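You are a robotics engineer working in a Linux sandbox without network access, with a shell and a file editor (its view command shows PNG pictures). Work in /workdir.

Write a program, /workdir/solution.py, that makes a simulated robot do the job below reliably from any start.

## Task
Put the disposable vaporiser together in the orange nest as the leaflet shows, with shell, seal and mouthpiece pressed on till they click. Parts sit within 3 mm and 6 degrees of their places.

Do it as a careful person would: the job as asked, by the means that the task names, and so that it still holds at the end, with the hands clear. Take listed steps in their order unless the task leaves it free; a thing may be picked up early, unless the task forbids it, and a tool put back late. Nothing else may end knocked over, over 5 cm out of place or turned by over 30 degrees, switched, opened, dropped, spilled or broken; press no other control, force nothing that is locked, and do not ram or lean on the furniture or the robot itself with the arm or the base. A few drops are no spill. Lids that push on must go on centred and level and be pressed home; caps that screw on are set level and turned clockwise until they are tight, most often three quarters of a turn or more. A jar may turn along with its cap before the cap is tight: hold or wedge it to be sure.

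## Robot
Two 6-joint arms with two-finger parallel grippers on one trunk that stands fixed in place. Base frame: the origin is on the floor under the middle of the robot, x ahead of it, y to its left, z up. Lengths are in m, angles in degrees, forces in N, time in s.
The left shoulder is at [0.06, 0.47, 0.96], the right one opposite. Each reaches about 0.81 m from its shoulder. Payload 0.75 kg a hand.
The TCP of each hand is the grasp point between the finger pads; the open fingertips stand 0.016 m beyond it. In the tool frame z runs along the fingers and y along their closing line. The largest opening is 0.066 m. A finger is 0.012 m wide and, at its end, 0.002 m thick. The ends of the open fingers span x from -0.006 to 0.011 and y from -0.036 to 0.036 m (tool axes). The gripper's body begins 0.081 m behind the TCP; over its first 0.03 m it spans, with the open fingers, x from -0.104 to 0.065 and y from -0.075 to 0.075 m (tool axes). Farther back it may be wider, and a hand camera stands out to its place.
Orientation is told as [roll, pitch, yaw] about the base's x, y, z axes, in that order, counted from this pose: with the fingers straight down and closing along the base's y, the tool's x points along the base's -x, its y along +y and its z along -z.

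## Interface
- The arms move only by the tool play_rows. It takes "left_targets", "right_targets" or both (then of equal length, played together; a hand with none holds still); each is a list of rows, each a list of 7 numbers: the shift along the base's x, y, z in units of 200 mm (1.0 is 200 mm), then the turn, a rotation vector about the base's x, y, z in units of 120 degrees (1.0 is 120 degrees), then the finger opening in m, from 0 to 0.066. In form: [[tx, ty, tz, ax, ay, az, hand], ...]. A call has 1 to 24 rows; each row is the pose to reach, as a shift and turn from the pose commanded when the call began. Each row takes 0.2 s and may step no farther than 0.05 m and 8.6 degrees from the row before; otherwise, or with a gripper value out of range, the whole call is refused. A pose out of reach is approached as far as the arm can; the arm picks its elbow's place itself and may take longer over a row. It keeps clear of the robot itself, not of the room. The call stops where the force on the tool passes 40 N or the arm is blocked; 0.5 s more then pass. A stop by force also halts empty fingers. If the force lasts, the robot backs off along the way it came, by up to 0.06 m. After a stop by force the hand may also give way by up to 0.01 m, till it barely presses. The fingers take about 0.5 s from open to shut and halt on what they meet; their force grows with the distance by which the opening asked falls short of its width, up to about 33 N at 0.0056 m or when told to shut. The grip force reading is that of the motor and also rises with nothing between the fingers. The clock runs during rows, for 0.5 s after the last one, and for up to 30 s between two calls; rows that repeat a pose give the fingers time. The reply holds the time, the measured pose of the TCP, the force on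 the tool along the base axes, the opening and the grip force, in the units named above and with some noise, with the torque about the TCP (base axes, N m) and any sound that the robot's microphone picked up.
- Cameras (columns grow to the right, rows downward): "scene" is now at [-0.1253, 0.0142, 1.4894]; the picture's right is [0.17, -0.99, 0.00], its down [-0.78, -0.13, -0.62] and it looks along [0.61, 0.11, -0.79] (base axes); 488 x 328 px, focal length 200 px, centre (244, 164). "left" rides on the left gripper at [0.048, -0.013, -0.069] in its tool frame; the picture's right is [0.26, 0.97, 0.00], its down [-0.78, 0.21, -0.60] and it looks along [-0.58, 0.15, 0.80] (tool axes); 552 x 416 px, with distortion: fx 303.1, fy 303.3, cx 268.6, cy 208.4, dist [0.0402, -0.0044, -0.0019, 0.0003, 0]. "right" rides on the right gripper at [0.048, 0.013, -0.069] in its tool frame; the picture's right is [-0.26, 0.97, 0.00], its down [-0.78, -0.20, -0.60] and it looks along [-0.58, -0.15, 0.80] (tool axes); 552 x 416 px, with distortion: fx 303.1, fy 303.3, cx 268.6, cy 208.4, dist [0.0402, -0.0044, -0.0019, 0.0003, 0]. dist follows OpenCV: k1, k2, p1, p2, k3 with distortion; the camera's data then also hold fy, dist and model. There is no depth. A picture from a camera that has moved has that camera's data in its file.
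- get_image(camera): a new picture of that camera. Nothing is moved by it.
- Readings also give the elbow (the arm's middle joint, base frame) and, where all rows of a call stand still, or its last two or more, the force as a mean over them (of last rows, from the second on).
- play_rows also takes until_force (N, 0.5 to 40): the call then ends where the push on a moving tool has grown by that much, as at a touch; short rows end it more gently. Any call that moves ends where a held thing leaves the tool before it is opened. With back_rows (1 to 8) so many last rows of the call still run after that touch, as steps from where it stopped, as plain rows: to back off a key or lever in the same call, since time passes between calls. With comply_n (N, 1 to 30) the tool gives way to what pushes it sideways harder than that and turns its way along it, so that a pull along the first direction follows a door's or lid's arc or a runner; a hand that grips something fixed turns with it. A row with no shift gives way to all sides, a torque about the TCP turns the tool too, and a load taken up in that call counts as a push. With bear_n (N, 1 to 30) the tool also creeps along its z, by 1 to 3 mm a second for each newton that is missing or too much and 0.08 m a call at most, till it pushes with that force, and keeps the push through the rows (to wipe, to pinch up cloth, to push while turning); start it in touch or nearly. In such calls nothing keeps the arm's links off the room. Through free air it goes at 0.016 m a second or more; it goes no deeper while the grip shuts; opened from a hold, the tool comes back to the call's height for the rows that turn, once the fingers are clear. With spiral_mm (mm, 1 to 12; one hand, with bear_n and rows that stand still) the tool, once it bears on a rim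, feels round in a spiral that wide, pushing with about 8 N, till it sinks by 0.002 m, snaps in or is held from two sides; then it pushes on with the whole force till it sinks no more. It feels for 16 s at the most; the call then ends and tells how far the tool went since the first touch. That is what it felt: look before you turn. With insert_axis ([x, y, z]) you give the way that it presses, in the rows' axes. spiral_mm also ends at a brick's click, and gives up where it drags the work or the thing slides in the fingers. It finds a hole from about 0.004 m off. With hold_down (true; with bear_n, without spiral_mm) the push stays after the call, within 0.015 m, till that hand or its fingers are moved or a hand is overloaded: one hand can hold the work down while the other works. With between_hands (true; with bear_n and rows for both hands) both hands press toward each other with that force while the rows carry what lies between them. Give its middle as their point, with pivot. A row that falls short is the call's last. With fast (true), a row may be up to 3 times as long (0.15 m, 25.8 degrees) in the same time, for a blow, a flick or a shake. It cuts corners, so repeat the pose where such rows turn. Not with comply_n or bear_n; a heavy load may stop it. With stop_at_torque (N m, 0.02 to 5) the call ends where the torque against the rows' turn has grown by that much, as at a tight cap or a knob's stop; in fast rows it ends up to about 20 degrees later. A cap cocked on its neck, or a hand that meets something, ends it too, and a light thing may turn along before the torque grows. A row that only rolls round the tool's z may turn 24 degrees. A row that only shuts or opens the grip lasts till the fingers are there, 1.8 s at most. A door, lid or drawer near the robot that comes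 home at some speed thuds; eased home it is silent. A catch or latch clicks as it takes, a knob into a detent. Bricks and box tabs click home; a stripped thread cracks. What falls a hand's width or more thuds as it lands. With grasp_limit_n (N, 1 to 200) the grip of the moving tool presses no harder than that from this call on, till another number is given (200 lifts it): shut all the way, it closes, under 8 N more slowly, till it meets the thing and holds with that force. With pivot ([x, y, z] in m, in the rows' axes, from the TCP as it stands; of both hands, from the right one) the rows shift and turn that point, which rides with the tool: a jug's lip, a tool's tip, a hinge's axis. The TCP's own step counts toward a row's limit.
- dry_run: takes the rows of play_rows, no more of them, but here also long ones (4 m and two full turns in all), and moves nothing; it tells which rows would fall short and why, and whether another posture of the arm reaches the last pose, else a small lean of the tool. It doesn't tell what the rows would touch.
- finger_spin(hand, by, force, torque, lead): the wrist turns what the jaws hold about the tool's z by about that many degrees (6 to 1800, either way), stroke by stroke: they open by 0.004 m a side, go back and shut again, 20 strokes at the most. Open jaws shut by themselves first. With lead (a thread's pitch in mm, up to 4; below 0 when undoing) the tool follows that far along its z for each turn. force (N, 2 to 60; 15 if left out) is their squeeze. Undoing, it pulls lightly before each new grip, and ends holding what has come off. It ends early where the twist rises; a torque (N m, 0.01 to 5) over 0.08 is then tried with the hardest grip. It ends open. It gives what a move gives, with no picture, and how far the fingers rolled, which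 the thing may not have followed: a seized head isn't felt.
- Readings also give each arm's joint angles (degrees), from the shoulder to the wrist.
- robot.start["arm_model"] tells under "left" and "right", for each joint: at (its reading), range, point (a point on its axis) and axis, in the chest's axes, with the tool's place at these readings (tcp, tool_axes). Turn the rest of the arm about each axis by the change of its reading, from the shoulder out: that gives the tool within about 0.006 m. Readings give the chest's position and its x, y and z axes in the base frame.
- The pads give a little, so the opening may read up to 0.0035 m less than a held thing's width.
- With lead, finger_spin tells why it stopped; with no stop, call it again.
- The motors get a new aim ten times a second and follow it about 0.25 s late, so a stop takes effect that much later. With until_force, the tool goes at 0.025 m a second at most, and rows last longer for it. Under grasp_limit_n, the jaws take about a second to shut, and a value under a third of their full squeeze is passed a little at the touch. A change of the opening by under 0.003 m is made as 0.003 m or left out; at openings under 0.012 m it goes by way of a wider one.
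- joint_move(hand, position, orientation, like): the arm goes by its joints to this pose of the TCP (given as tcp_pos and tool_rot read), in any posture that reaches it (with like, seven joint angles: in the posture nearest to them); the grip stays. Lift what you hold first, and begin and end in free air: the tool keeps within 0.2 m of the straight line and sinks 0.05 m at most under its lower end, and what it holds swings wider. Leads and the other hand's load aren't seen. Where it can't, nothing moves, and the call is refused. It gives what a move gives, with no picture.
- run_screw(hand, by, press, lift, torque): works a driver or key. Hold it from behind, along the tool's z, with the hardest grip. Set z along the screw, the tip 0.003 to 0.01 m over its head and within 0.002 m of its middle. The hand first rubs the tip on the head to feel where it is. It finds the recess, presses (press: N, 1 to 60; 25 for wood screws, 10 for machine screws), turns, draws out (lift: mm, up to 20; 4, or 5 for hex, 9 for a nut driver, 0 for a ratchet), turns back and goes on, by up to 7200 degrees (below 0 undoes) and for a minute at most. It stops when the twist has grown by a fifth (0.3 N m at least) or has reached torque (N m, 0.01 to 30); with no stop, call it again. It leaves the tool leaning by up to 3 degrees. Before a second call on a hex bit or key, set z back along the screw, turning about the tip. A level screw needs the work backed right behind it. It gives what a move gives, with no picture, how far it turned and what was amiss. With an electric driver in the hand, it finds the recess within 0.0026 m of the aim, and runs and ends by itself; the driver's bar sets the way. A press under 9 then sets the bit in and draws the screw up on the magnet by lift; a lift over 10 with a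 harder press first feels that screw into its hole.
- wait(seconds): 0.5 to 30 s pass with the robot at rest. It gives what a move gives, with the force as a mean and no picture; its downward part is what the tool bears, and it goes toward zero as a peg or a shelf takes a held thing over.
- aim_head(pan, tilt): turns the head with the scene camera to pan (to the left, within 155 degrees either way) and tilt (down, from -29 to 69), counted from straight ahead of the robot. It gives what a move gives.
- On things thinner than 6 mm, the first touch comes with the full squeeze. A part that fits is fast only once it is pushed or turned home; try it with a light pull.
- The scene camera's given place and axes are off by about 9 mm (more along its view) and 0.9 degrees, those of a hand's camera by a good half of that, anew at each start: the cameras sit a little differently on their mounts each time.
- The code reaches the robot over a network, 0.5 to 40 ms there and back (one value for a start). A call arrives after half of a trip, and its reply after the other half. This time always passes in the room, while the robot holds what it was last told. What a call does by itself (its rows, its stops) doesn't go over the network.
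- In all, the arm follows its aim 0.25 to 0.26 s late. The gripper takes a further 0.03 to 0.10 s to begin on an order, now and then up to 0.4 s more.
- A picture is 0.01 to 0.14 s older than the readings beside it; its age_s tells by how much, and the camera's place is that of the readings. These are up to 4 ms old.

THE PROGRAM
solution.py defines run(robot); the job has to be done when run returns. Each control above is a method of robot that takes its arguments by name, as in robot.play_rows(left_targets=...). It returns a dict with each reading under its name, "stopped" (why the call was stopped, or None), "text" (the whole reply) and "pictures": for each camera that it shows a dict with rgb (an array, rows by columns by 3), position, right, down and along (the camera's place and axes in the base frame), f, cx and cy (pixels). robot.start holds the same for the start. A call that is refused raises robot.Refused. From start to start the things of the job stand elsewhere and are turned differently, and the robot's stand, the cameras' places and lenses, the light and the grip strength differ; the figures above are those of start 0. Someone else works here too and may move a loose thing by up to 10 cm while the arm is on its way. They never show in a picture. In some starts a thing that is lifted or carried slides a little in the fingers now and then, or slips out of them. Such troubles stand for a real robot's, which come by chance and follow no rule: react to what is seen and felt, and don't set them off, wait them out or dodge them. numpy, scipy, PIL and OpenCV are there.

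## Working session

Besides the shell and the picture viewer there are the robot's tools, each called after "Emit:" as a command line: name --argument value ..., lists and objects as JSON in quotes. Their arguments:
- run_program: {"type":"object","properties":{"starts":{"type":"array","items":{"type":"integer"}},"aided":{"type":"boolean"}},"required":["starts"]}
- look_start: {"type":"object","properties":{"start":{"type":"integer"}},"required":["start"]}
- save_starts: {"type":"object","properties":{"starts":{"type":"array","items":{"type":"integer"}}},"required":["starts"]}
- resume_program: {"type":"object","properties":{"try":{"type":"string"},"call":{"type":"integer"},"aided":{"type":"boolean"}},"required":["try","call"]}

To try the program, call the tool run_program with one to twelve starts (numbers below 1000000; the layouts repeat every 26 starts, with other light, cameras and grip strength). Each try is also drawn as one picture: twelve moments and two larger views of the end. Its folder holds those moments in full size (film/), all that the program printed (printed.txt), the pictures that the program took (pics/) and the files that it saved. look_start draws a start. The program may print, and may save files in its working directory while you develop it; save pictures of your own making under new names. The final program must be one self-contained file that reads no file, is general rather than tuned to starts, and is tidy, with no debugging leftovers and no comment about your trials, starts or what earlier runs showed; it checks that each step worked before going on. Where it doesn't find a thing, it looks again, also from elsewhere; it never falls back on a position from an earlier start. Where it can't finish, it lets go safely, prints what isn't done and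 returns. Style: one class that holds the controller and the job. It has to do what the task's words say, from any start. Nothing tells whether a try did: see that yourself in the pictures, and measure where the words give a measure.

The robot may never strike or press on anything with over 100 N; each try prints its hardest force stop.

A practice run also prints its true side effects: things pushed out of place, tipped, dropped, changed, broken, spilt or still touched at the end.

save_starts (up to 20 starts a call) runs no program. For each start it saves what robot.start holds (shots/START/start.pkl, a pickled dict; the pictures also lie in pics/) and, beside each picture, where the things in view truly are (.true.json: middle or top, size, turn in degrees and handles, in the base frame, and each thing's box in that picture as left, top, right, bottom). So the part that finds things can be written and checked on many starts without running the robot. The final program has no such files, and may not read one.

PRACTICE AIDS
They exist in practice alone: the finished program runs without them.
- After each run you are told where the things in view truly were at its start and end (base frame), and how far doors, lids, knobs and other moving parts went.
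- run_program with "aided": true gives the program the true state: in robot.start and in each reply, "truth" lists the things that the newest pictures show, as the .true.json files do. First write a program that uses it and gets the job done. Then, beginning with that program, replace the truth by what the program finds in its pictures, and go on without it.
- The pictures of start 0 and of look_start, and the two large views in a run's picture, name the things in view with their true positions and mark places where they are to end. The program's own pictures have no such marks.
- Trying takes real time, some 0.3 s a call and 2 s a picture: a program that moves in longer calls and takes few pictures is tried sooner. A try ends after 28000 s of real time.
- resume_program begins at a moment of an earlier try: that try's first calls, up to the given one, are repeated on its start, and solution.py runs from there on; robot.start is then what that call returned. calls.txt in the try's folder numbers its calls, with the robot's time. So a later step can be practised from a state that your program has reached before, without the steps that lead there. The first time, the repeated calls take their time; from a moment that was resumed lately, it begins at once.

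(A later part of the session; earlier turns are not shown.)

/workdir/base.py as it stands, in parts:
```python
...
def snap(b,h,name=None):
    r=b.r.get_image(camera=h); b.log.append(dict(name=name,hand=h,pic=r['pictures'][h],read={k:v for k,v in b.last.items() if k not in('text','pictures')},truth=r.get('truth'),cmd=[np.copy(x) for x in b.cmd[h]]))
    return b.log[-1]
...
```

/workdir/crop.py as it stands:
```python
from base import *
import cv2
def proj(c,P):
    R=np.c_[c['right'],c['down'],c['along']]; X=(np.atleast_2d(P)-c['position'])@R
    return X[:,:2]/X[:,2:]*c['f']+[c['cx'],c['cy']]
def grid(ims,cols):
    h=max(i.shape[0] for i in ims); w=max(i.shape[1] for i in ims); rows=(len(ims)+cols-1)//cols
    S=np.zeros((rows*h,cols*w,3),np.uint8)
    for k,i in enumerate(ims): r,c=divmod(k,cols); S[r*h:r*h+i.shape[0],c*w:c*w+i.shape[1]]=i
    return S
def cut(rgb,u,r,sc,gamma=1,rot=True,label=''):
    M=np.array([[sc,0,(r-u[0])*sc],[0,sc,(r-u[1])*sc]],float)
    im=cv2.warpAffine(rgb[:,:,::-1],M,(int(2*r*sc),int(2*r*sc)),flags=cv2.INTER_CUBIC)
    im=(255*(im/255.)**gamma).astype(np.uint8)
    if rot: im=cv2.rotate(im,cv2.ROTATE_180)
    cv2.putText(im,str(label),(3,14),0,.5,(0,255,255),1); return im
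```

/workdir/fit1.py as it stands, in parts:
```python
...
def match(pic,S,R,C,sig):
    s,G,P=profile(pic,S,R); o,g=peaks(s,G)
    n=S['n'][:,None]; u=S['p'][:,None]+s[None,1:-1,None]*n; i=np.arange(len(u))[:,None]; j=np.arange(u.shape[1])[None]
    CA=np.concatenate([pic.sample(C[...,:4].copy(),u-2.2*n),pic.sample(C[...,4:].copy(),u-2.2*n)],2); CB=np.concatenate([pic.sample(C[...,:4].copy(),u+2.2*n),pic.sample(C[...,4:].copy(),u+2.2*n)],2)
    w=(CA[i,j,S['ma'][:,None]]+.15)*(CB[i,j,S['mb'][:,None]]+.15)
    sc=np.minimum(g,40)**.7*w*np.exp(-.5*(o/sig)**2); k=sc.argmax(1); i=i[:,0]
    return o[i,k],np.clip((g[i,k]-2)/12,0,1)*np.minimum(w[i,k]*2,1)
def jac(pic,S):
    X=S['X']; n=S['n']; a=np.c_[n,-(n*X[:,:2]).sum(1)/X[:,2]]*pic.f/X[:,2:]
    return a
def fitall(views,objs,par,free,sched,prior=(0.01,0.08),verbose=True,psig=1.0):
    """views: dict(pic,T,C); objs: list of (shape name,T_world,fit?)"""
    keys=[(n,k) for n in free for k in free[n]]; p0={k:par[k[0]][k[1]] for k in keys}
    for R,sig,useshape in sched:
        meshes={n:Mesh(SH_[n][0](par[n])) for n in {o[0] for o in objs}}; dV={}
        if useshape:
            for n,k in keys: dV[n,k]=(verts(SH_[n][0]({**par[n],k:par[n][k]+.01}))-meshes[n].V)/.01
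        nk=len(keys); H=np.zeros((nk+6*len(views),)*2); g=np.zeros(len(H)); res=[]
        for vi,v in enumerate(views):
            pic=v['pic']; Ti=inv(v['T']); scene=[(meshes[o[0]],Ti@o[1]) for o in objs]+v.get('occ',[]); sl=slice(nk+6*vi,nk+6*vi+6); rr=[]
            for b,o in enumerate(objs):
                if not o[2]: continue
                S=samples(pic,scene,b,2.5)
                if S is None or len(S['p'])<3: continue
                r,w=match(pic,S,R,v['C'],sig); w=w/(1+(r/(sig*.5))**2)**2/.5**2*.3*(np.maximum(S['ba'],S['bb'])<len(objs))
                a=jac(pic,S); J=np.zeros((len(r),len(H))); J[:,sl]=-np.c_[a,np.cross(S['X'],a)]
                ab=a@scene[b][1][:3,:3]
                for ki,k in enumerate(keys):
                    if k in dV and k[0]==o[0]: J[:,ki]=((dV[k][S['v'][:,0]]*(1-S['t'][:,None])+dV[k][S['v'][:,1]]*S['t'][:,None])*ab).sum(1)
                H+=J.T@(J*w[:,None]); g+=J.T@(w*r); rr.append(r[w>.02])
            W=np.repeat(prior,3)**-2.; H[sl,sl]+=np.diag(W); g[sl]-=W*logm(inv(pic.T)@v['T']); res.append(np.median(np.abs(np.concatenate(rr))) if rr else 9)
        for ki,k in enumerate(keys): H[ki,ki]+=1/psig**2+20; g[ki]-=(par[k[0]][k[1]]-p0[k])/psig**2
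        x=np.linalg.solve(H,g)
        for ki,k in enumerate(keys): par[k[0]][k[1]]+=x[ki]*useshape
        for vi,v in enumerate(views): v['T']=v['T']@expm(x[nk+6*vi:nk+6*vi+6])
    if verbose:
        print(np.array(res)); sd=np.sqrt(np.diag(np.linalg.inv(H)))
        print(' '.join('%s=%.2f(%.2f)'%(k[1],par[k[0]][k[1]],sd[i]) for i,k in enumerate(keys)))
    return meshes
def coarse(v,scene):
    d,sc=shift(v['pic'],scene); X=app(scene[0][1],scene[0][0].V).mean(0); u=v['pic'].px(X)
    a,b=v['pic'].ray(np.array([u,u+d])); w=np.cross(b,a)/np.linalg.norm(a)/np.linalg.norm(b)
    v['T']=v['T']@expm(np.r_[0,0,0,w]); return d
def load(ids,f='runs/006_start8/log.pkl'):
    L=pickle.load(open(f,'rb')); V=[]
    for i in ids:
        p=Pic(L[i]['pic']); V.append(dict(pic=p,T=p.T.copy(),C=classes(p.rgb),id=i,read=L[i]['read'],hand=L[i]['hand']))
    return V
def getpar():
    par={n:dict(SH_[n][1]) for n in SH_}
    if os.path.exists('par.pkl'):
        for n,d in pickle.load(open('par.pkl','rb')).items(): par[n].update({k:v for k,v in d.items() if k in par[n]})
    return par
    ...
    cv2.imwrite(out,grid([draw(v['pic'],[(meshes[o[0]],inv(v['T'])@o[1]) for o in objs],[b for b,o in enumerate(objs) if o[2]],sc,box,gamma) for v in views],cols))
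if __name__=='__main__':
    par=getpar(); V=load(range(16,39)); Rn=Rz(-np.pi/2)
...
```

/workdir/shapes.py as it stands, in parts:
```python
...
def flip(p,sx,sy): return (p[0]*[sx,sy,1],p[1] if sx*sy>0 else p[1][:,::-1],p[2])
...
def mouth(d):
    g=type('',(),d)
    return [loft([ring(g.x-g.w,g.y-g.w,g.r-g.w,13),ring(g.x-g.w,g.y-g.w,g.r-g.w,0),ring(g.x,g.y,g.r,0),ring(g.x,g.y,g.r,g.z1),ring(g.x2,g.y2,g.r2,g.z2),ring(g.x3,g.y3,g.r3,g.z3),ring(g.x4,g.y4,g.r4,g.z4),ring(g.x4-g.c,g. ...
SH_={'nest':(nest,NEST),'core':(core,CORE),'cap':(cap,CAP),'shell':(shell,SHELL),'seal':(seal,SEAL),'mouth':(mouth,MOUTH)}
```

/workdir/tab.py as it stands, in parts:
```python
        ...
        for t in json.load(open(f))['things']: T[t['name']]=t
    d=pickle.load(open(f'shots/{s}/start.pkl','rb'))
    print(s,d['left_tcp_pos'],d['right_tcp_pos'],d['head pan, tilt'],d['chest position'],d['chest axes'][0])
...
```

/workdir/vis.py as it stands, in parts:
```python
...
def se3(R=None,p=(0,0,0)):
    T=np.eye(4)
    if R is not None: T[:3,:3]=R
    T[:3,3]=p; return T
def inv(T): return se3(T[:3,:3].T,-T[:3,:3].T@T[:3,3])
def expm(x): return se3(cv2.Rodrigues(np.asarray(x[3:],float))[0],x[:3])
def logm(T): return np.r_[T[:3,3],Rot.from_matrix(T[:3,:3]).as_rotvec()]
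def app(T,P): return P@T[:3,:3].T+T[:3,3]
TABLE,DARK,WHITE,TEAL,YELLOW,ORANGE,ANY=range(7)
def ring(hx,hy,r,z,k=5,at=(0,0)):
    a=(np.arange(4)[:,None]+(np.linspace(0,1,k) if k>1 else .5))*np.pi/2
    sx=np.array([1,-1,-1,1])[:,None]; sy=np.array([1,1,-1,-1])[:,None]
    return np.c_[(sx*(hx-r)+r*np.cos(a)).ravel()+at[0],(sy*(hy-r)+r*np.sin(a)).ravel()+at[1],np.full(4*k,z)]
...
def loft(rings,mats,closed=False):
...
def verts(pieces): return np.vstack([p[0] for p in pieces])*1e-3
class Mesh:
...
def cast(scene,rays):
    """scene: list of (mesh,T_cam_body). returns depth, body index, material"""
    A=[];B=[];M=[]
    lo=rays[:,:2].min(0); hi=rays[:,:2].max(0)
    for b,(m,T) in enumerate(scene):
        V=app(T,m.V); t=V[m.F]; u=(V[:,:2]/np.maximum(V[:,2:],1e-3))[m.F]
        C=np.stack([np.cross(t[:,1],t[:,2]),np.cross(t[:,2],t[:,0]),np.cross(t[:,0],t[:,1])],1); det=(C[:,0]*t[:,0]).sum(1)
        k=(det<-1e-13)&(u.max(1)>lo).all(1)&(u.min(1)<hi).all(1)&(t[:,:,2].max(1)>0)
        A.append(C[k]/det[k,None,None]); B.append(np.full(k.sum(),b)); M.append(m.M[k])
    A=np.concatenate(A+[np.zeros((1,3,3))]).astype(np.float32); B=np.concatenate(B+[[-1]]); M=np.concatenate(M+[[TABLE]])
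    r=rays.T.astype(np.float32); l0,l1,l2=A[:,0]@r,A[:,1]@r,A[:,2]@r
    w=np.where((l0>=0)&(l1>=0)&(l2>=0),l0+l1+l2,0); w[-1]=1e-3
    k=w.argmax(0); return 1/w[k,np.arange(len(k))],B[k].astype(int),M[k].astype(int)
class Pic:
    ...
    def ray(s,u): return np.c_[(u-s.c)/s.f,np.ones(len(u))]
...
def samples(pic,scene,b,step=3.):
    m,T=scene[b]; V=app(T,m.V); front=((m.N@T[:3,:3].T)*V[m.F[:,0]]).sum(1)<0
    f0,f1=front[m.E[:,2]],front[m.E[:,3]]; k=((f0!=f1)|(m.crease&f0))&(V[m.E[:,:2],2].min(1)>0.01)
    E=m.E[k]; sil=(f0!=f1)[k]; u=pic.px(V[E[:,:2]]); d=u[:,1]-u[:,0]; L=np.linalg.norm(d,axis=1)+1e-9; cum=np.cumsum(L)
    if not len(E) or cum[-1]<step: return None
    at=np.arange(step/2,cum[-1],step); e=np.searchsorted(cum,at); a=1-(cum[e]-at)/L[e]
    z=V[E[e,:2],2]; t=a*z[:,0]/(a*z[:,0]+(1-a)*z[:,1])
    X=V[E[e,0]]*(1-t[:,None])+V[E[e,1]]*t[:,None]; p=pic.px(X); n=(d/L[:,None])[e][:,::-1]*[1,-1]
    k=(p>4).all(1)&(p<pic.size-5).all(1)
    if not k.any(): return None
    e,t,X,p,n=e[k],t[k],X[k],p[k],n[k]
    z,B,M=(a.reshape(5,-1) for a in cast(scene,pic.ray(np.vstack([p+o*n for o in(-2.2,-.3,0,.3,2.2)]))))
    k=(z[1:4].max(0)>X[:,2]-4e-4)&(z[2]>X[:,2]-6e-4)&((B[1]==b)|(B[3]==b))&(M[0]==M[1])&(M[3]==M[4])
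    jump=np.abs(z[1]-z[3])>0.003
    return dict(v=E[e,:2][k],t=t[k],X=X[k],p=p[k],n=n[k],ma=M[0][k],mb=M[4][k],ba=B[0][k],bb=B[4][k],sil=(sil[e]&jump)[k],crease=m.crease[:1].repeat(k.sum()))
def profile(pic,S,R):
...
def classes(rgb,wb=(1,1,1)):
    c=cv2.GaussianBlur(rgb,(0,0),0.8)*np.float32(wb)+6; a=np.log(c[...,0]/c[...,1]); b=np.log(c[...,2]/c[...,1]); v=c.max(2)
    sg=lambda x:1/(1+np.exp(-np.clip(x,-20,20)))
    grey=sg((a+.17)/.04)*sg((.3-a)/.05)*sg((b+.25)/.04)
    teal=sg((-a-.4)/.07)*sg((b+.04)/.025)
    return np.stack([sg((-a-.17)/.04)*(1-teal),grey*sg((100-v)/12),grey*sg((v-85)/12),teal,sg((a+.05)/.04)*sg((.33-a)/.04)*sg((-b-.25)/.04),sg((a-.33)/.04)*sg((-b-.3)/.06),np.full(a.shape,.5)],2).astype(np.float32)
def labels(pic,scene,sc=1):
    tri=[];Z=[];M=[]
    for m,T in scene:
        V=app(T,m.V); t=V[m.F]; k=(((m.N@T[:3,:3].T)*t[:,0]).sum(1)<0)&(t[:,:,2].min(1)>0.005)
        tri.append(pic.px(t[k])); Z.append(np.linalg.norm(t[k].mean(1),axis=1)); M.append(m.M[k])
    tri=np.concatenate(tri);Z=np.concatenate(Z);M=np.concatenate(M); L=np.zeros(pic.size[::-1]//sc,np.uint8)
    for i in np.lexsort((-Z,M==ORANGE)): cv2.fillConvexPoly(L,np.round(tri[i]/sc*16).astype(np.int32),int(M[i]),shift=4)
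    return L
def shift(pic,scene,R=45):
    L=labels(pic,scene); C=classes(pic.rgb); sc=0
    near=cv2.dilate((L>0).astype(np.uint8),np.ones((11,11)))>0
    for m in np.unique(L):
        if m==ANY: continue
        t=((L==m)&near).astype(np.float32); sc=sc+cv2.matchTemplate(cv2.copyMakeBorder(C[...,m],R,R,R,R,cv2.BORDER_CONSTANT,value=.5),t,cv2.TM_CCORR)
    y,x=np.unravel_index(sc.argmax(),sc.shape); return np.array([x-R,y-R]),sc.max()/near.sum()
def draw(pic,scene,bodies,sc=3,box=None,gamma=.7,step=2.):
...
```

View /workdir/v/a.png

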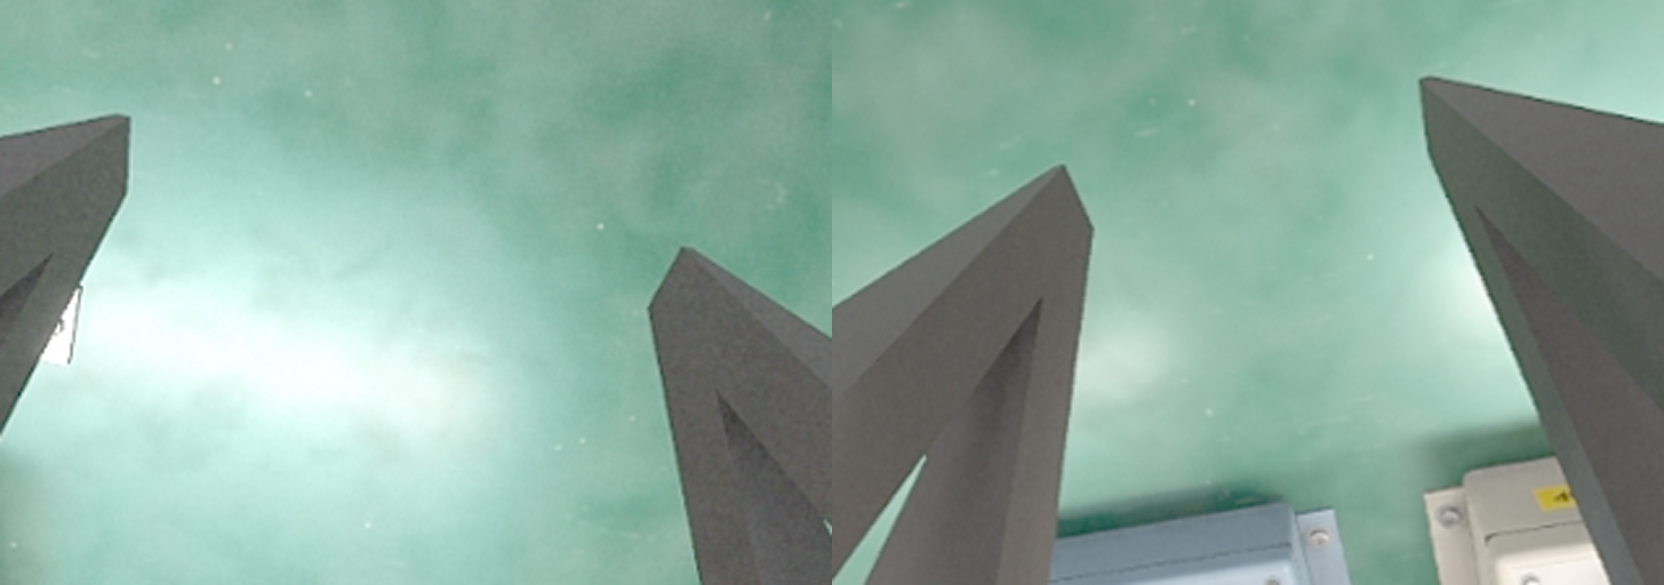

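```bash
cd /workdir; export OMP_NUM_THREADS=1 OPENBLAS_NUM_THREADS=1; cat >> shapes.py <<'E'
FING=dict(zt=15.5,a0=-5.5,a1=5.5,t0=1.2,y0=0.,b0=-16.,b1=16.,t1=14.,ys=0.5,t2=14.)
def finger(d,s):
    g=type('',(),d); zb=-22
    k=(-60-g.zt)/(zb-g.zt)
    A=np.array([[g.a1,g.t0,g.zt],[g.a0,g.t0,g.zt],[g.a0,g.y0,g.zt],[g.a1,g.y0,g.zt]]); B=np.array([[g.b1,g.t1,zb],[g.b0,g.t1,zb],[g.b0,g.ys,zb],[g.b1,g.ys,zb]])
    return [flip(loft([A,B,A+(B-A)*k],DARK),1,s)]
SH_['fp']=(lambda d:finger(d,1),FING); SH_['fm']=(lambda d:finger(d,-1),FING)
E
cat > fit2.py <<'E'
from fit1 import *
from base import *
MOUNT={'left':se3(Rot.from_euler('ZXZ',[-104.85,36.63,180],degrees=True).as_matrix(),[.0478,-.0127,-.0686]),'right':se3(Rot.from_euler('ZXZ',[-75.15,36.63,180],degrees=True).as_matrix(),[.0478,.0127,-.0686])}
def fscene(ms,T,gap): return [(ms[0],inv(T)@se3(None,[0,gap/2,0])),(ms[1],inv(T)@se3(None,[0,-gap/2,0]))]
if __name__=='__main__':
    par=dict(FING); V=load([0,1,2,3,4,8,9,10,11,12]); G={}
    for v in V: v['g']=v['hand']; v['gap']=v['read'][v['hand']+'_finger_gap']
    for s in range(0,40):
        d=pickle.load(open(f'shots/{s}/start.pkl','rb'))
        for h in('left','right'):
            p=Pic(d['pictures'][h]); V.append(dict(pic=p,C=classes(p.rgb).astype(np.float16),hand=h,g=(s,h),gap=0.066))
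    ms=[Mesh(finger(par,s)) for s in(1,-1)]
    for v in V:
        if v['g'] in G: continue
        T=MOUNT[v['hand']]; sc=fscene(ms,T,v['gap']); L=labels(v['pic'],sc); near=cv2.dilate(L,np.ones((15,15)))>0; near[260:]=0
        t=np.where(L>0,1.,-1.)*near; dark=v['C'][...,1].astype(np.float32)-.5
        m=cv2.matchTemplate(cv2.copyMakeBorder(dark,45,45,45,45,cv2.BORDER_REPLICATE),t.astype(np.float32),cv2.TM_CCORR); y,x=np.unravel_index(m.argmax(),m.shape)
        G[v['g']]=T@expm([-(x-45)/303*.1,-(y-45)/303*.1,0,0,0,0])
    keys=['zt','a0','a1','t0','y0','b0','b1','t1','ys']; gi={g:i for i,g in enumerate(G)}; nk=len(keys)
    for R,sig,us in [(16,12,1)]*4+[(8,6,1)]*4+[(4,2.5,1)]*3+[(3,1.5,1)]*3:
        ms=[Mesh(finger(par,s)) for s in(1,-1)]; dV=[[(verts(finger({**par,k:par[k]+.01},s))-m.V)/.01 for k in keys] for s,m in zip((1,-1),ms)]
        H=np.zeros((nk+6*len(G),)*2); g=np.zeros(len(H)); res=[]
        for v in V:
            pic=v['pic']; sc=fscene(ms,G[v['g']],v['gap']); ix=np.r_[:nk,nk+6*gi[v['g']]:nk+6*gi[v['g']]+6]; rr=[]
            for b in(0,1):
                S=samples(pic,sc,b,4); Xb=app(inv(sc[b][1]),S['X'])
                r,w=match(pic,S,R,v['C'].astype(np.float32),sig); w=w/(1+(r/(sig*.5))**2)**2*1.2*(S['ma']!=S['mb'])*((Xb[:,2]>-.018)|((Xb[:,0]<0)&(Xb[:,2]>-.03)))
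                a=jac(pic,S); ab=a@sc[b][1][:3,:3]
                J=np.c_[np.array([((d[S['v'][:,0]]*(1-S['t'][:,None])+d[S['v'][:,1]]*S['t'][:,None])*ab).sum(1) for d in dV[b]]).T,-a,-np.cross(S['X'],a)]
                H[np.ix_(ix,ix)]+=J.T@(J*w[:,None]); g[ix]+=J.T@(w*r); rr.append(r[w>.01])
            res.append(np.median(np.abs(np.concatenate(rr))))
        for k,i in gi.items():
            sl=slice(nk+6*i,nk+6*i+6); W=np.repeat([.003,.006],3)**-2.; H[sl,sl]+=np.diag(W); g[sl]-=W*logm(inv(MOUNT[k if isinstance(k,str) else k[1]])@G[k])
        H[:nk,:nk]+=np.eye(nk)*.5; x=np.linalg.solve(H,g)
        for i,k in enumerate(keys): par[k]+=x[i]
        for k,i in gi.items(): G[k]=G[k]@expm(x[nk+6*i:nk+6*i+6])
    print(np.array(res)); sd=np.sqrt(np.diag(np.linalg.inv(H))); print(' '.join('%s=%.2f(%.2f)'%(k,par[k],sd[i]) for i,k in enumerate(keys)))
    E={k:logm(inv(MOUNT[k if isinstance(k,str) else k[1]])@G[k])*[1e3,1e3,1e3,57,57,57] for k in G}
    print(E['left'],E['right'],E[8,'left'],E[8,'right'])
    for h in('left','right'): e=np.array([E[s,h] for s in range(40)]); print(e.mean(0),e.std(0),np.abs(e).max(0))
    pickle.dump((par,G),open('fing.pkl','wb'))
    cv2.imwrite('v/a.png',grid([draw(v['pic'],fscene(ms,G[v['g']],v['gap']),[0,1],1,None,.55) for v in [V[i] for i in(0,2,4,5,7,9)]],3))
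E
time python3 fit2.py
```

```text
[0.07 0.05 0.07 0.11 0.14 0.07 0.05 0.07 0.11 0.15 0.06 0.06 0.11 0.08 0.68 0.12 0.41 0.07 0.11 0.27 0.08 0.12 0.09 0.1  0.09 0.07 0.08 0.11 0.09 0.47 0.07 0.14 0.08 0.13 0.19 0.08 0.14 0.1  0.18
 0.35 0.08 0.09 0.08 0.14 0.09 0.08 0.07 0.34 0.08 0.11 0.48 0.13 0.26 0.07 0.16 0.1  0.12 0.1  0.09 0.09 0.06 0.08 0.11 0.09 0.08 0.13 0.33 0.11 0.1  0.34 0.07 0.07 0.1  0.12 0.17 0.12 0.06 0.11
 0.07 0.09 0.1  0.1  0.07 0.08 0.26 0.1  0.26 0.14 0.4  0.15]
zt=18.21(0.34) a0=-1.43(0.31) a1=8.55(0.31) t0=1.74(0.08) y0=0.01(0.04) b0=-15.73(0.33) b1=16.63(0.31) t1=19.31(0.22) ys=3.91(0.05)
[ 1.3  -8.05  2.84  0.57  0.02 -0.11] [-1.21 -2.36 -0.85 -0.73  0.18 -0.03] [ 1.18 -8.16  2.81  0.47  0.06 -0.14] [-1.13 -2.09 -0.96 -0.57  0.13 -0.05]
[ 1.25  0.7   0.09 -0.01  0.02  0.21] [4.08 3.21 3.58 0.27 0.2  0.55] [13.59  8.16  8.62  0.63  0.52  1.57]
[-0.58 -0.07  0.2  -0.02  0.01 -0.03] [3.12 3.12 4.53 0.25 0.23 0.42] [ 8.07  7.08 11.66  0.57  0.52  1.32]
real	1m11.691s
user	1m9.520s
sys	0m2.026s
```

View /workdir/v/a.png

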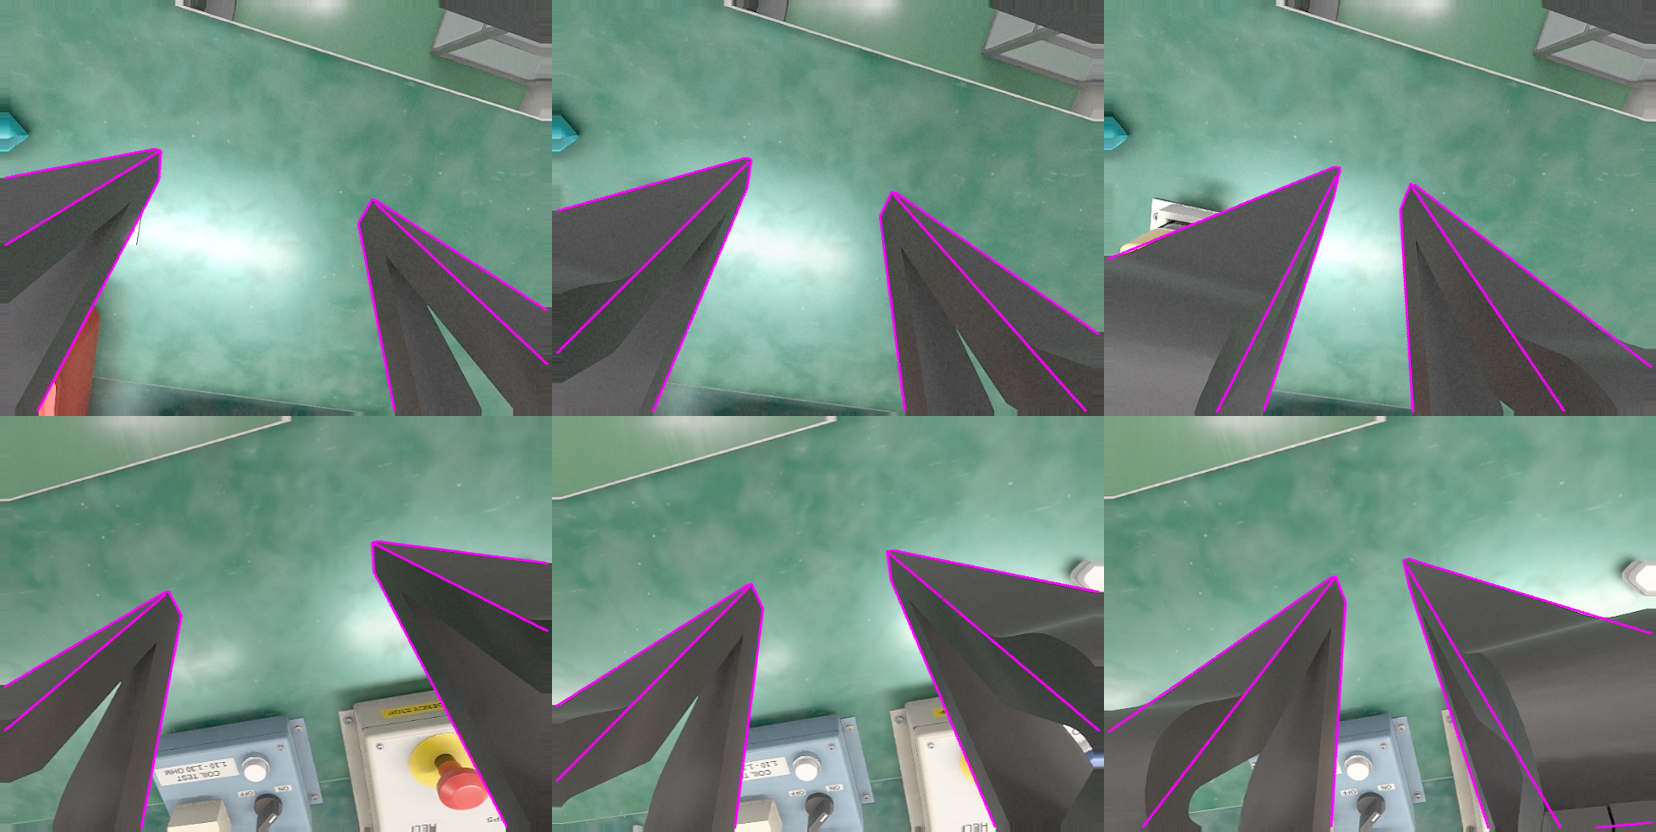

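```bash
cd /workdir; export OMP_NUM_THREADS=1 OPENBLAS_NUM_THREADS=1
sed -i 's/^FING=.*/FING=dict(zt=18.1,a0=-1.43,a1=8.55,t0=1.74,y0=0.,b0=-15.73,b1=16.63,t1=19.31,ys=3.91)/' shapes.py
cat > fit3.py <<'E'
from fit2 import *
par=getpar(); _,G=pickle.load(open('fing.pkl','rb')); ms=[Mesh(finger(FING,s)) for s in(1,-1)]
D={'cap':(range(39,53),[.249,.029,.768],-88,0,16,('x','h','fl')),'shell':(range(53,67),[.343,.11,.7725],-43,90,78,('x','h')),'seal':(range(67,76),[.401,-.114,.7705],-139,0,21,('x','h')),'mouth':(range(76,85),[.359,-.023,.771],-53,113,36,('x','h'))}
ims=[]; CT=pickle.load(open('camT.pkl','rb'))
for n in sys.argv[1:]:
    ids,c,yaw,tilt,h,fixed=D[n]; best=None
    for sg in ((1,-1) if tilt else (1,)):
        V=load(ids); R=Rz(np.radians(yaw))@Rx(np.radians(sg*tilt)); T=se3(R,np.array(c)-R[:,2]*h/2000); M=Mesh(SH_[n][0](par[n])); tot=0
        for v in V:
            v['occ']=fscene(ms,G[v['hand']],.066); v['pic'].T=v['T']=v['T']@inv(MOUNT[v['hand']])@G[v['hand']]
            tot+=shift(v['pic'],[(M,inv(v['T'])@T)])[1]; coarse(v,[(M,inv(v['T'])@T)])
        if best is None or tot>best[0]: best=(tot,sg,V,T)
    _,sg,V,T=best; print(n,sg); objs=[(n,T,1)]
    fitall(V,objs,par,{},[(10,8,0)]*4+[(6,4,0)]*2,prior=(.004,.025),verbose=False)
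    M=fitall(V,objs,par,{n:[k for k in par[n] if k not in fixed]},[(8,6,1)]*5+[(5,3,1)]*6+[(3,1.5,1)]*6,prior=(.004,.025),psig=1.5)
    for v in V: CT[v['id']]=v['T']
    ims+=[draw(v['pic'],[(M[n],inv(v['T'])@T)],[0],3 if n!='shell' else 1.9,150 if n!='shell' else 237,.55 if n in('cap','mouth') else 1.1,3) for v in [V[i] for i in (1,2,4,7)]]
pickle.dump(par,open('par.pkl','wb')); pickle.dump(CT,open('camT.pkl','wb')); cv2.imwrite('v/a.png',grid(ims,4))
E
time python3 fit3.py cap shell seal mouth
```

```text
cap 1
[0.41 0.36 0.31 0.32 0.2  0.28 0.23 0.21 0.23 0.25 0.19 0.2  0.29 0.49]
y=12.70(0.03) r=8.82(0.10) f=6.31(0.08) ux=17.25(0.04) uy=8.91(0.02) ur=5.00(0.08) c=0.75(0.02) cz=-1.30(0.05) ix=14.48(0.04) iy=8.16(0.02) ir=3.63(0.09) ic=-1.41(0.03) icz=1.22(0.12)
shell 1
[0.07 0.11 0.1  0.17 0.16 0.11 0.12 0.08 0.07 0.08 0.08 0.13 0.1  0.11]
y=12.23(0.05) r=8.72(0.05) b0=67.92(0.02) b1=73.00(0.02) w=0.01(0.01)
seal 1
[0.13 0.12 0.13 0.14 0.12 0.17 0.2  0.12 0.14]
y=10.02(0.02) r=6.45(0.06) c0=2.14(0.22) z0=3.10(0.12) z1=5.05(0.11) z2=8.00(0.22) z3=11.24(0.09) z4=11.90(0.19) z5=17.34(0.06) g=2.30(0.22) c1=1.03(0.03) nr=4.82(0.03) hr=2.40(0.03)
mouth 1
[0.24 0.19 0.16 0.23 0.23 0.29 0.22 0.22 0.3 ]
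y=11.27(0.08) r=7.04(0.12) w=-0.04(0.03) z1=17.80(0.07) x2=17.16(0.19) y2=10.14(0.19) r2=7.26(0.21) z2=19.44(0.17) x3=11.93(0.13) y3=6.09(0.18) r3=5.12(0.21) z3=26.39(0.18) x4=11.03(0.08) y4=4.66(0.12) r4=4.12(0.19) z4=35.43(0.18) c=0.34(0.12)
real	0m40.268s
user	0m39.164s
sys	0m0.814s
```

View /workdir/v/a.png

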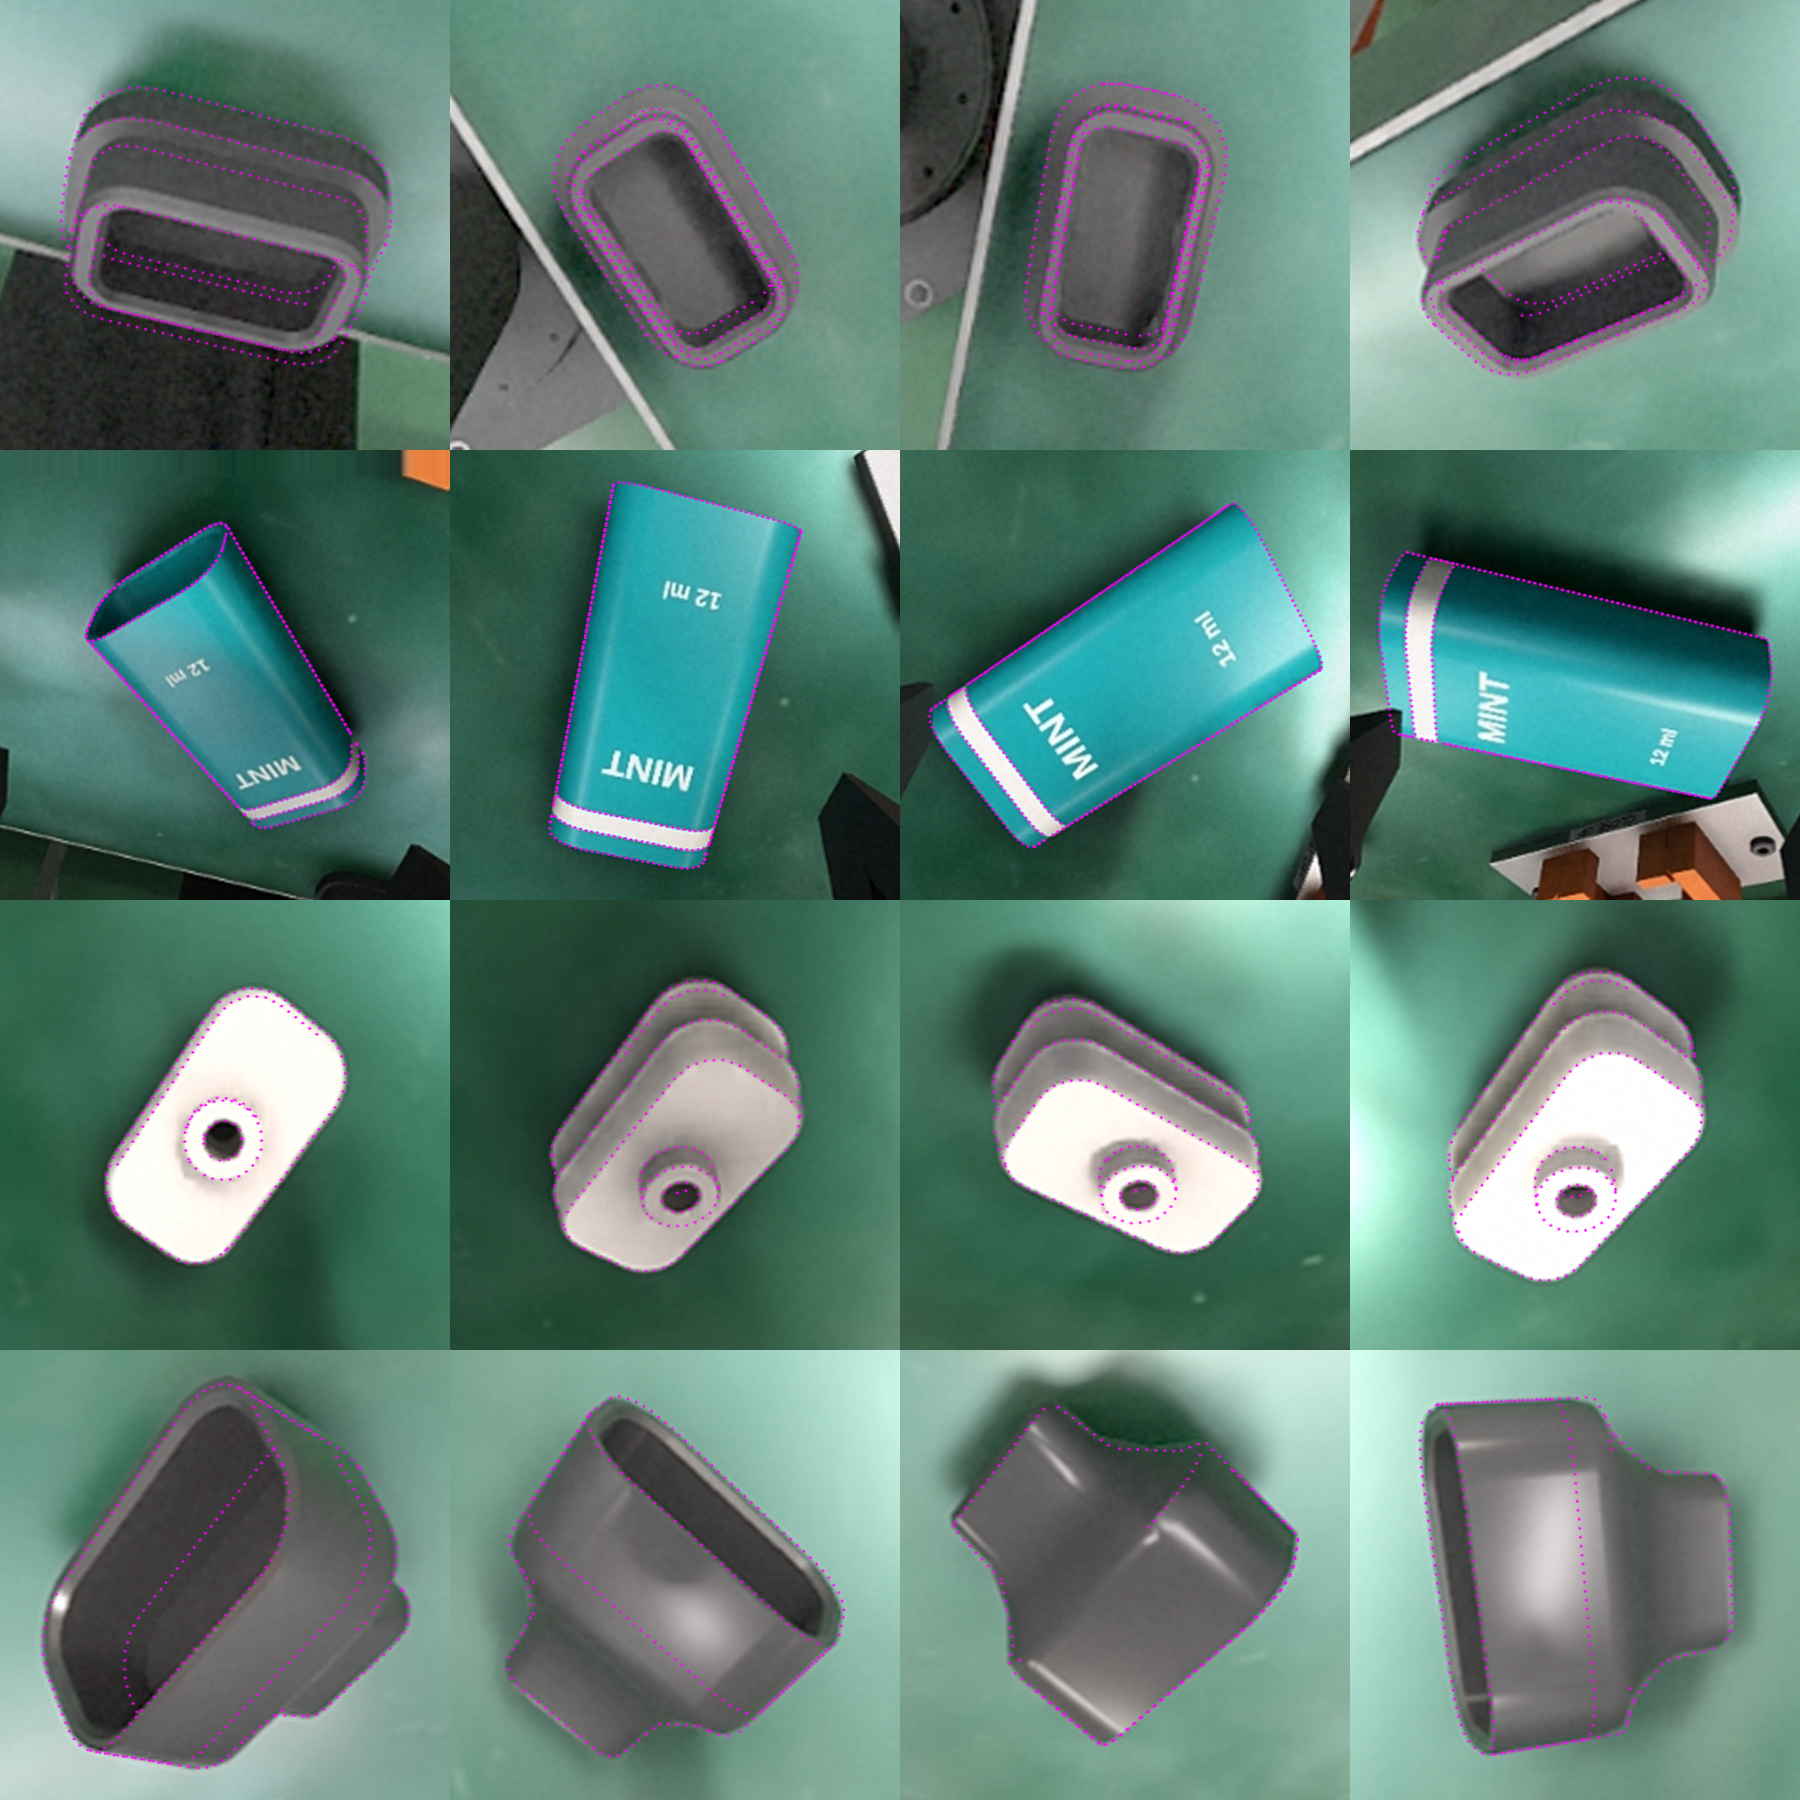

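```bash
cd /workdir; export OMP_NUM_THREADS=1 OPENBLAS_NUM_THREADS=1; python3 - <<'E'
s=open('vis.py').read()
s=s.replace("A=[];B=[];M=[]\n","A=[];B=[];M=[];N=[]\n").replace("M.append(m.M[k])\n    A=np","M.append(m.M[k]); N.append(m.N[k]@T[:3,:3].T)\n    N=np.concatenate(N+[np.zeros((1,3))])\n    A=np")
s=s.replace("B[k].astype(int),M[k].astype(int)","B[k].astype(int),M[k].astype(int),N[k]")
s=s.replace("z,B,M=(a.reshape(5,-1) for a in cast(scene,pic.ray(np.vstack([p+o*n for o in(-2.2,-.3,0,.3,2.2)]))))","z,B,M,N=cast(scene,pic.ray(np.vstack([p+o*n for o in(-2.2,-.3,0,.3,2.2)]))); z,B,M,U=(a.reshape(5,-1) for a in(z,B,M,N@pic.T[2,:3]))")
s=s.replace("crease=m.crease[:1].repeat(k.sum()))","du=(U[3]-U[1])[k],wide=((np.abs(U[0]-U[1])<.25)&(np.abs(U[3]-U[4])<.25))[k])")
open('vis.py','w').write(s)
s=open('fit1.py').read()
s=s.replace("    sc=np.minimum(g,40)","    same=(S['ma']==S['mb'])[:,None]; dl=(P[:,2:]-P[:,:-2]).sum(2)\n    w=np.where(same,w*(dl*S['du'][:,None]>0)*((np.abs(S['du'])>.25)&S['wide'])[:,None],w); g=g*np.where(same&(S['ma']==DARK)[:,None],2,1)\n    sc=np.minimum(g,40)")
open('fit1.py','w').write(s)
s=open('shapes.py').read()
import re
s=re.sub(r"CAP=dict.*","CAP=dict(x=20.,y=12.25,r=8.7,f=4.,ux=18.,uy=10.25,ur=6.7,h=16.,c=1.,cz=2.5,ix=15.,iy=8.,ir=3.6,ic=.6,icz=1.5,fl=4.)",s)
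s=re.sub(r"SHELL=dict.*","SHELL=dict(x=20.,y=12.25,r=8.7,h=78.,b0=68.,b1=73.,w=1.6)",s)
s=re.sub(r"MOUTH=dict.*","MOUTH=dict(x=20.,y=12.25,r=8.7,w=1.6,z1=15.,x2=17.5,y2=10.3,r2=7.,z2=18.5,x3=12.,y3=6.3,r3=5.,z3=26.,x4=11.,y4=5.,r4=4.,z4=35.,h=36.,c=.7,x1=20.,y1=12.25)",s)
s=s.replace("ring(g.x,g.y,g.r,g.z1),ring(g.x2","ring(g.x1,g.y1,g.r,g.z1),ring(g.x2")
open('shapes.py','w').write(s)
import pickle
p=pickle.load(open('par.pkl','rb'))
for k in('cap','shell','mouth'): p.pop(k)
pickle.dump(p,open('par.pkl','wb'))
s=open('fit3.py').read()
s=s.replace("('x','h','fl')","('x','h','y','r')").replace("113,36,('x','h')","113,36,('x','h','y','r')").replace("[(8,6,1)]*5+[(5,3,1)]*6+[(3,1.5,1)]*6","[(5,3,1)]*6+[(3,1.5,1)]*8").replace("for i in (1,2,4,7)","for i in (1,5,7)").replace("grid(ims,4)","grid(ims,3)").replace("3 if n!='shell' else 1.9,150","3.6 if n!='shell' else 1.9,150")
open('fit3.py','w').write(s)
E
python3 fit3.py shell; python3 fit3.py cap mouth
```

```text
shell 1
[0.06 0.12 0.07 0.13 0.1  0.09 0.09 0.07 0.06 0.06 0.07 0.12 0.07 0.09]
y=12.40(0.06) r=8.83(0.06) b0=67.96(0.03) b1=73.04(0.02) w=1.18(0.18)
cap 1
[0.35 0.29 0.23 0.33 0.18 0.22 0.27 0.38 0.29 0.29 0.14 0.28 0.21 0.28]
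f=5.85(0.06) ux=17.65(0.05) uy=9.73(0.04) ur=6.60(0.11) c=0.33(0.04) cz=1.36(0.21) ix=14.18(0.04) iy=7.59(0.03) ir=3.30(0.11) ic=0.31(0.05) icz=1.47(0.22) fl=5.94(0.12)
mouth 1
[0.26 0.2  0.26 0.24 0.16 0.21 0.21 0.26 0.32]
w=1.43(0.10) z1=15.83(0.07) x2=19.06(0.15) y2=10.80(0.18) r2=6.84(0.21) z2=18.27(0.16) x3=11.87(0.13) y3=6.21(0.18) r3=5.40(0.21) z3=25.78(0.13) x4=10.99(0.08) y4=4.75(0.13) r4=4.31(0.19) z4=35.25(0.17) c=0.47(0.13) x1=20.09(0.07) y1=12.68(0.12)
```

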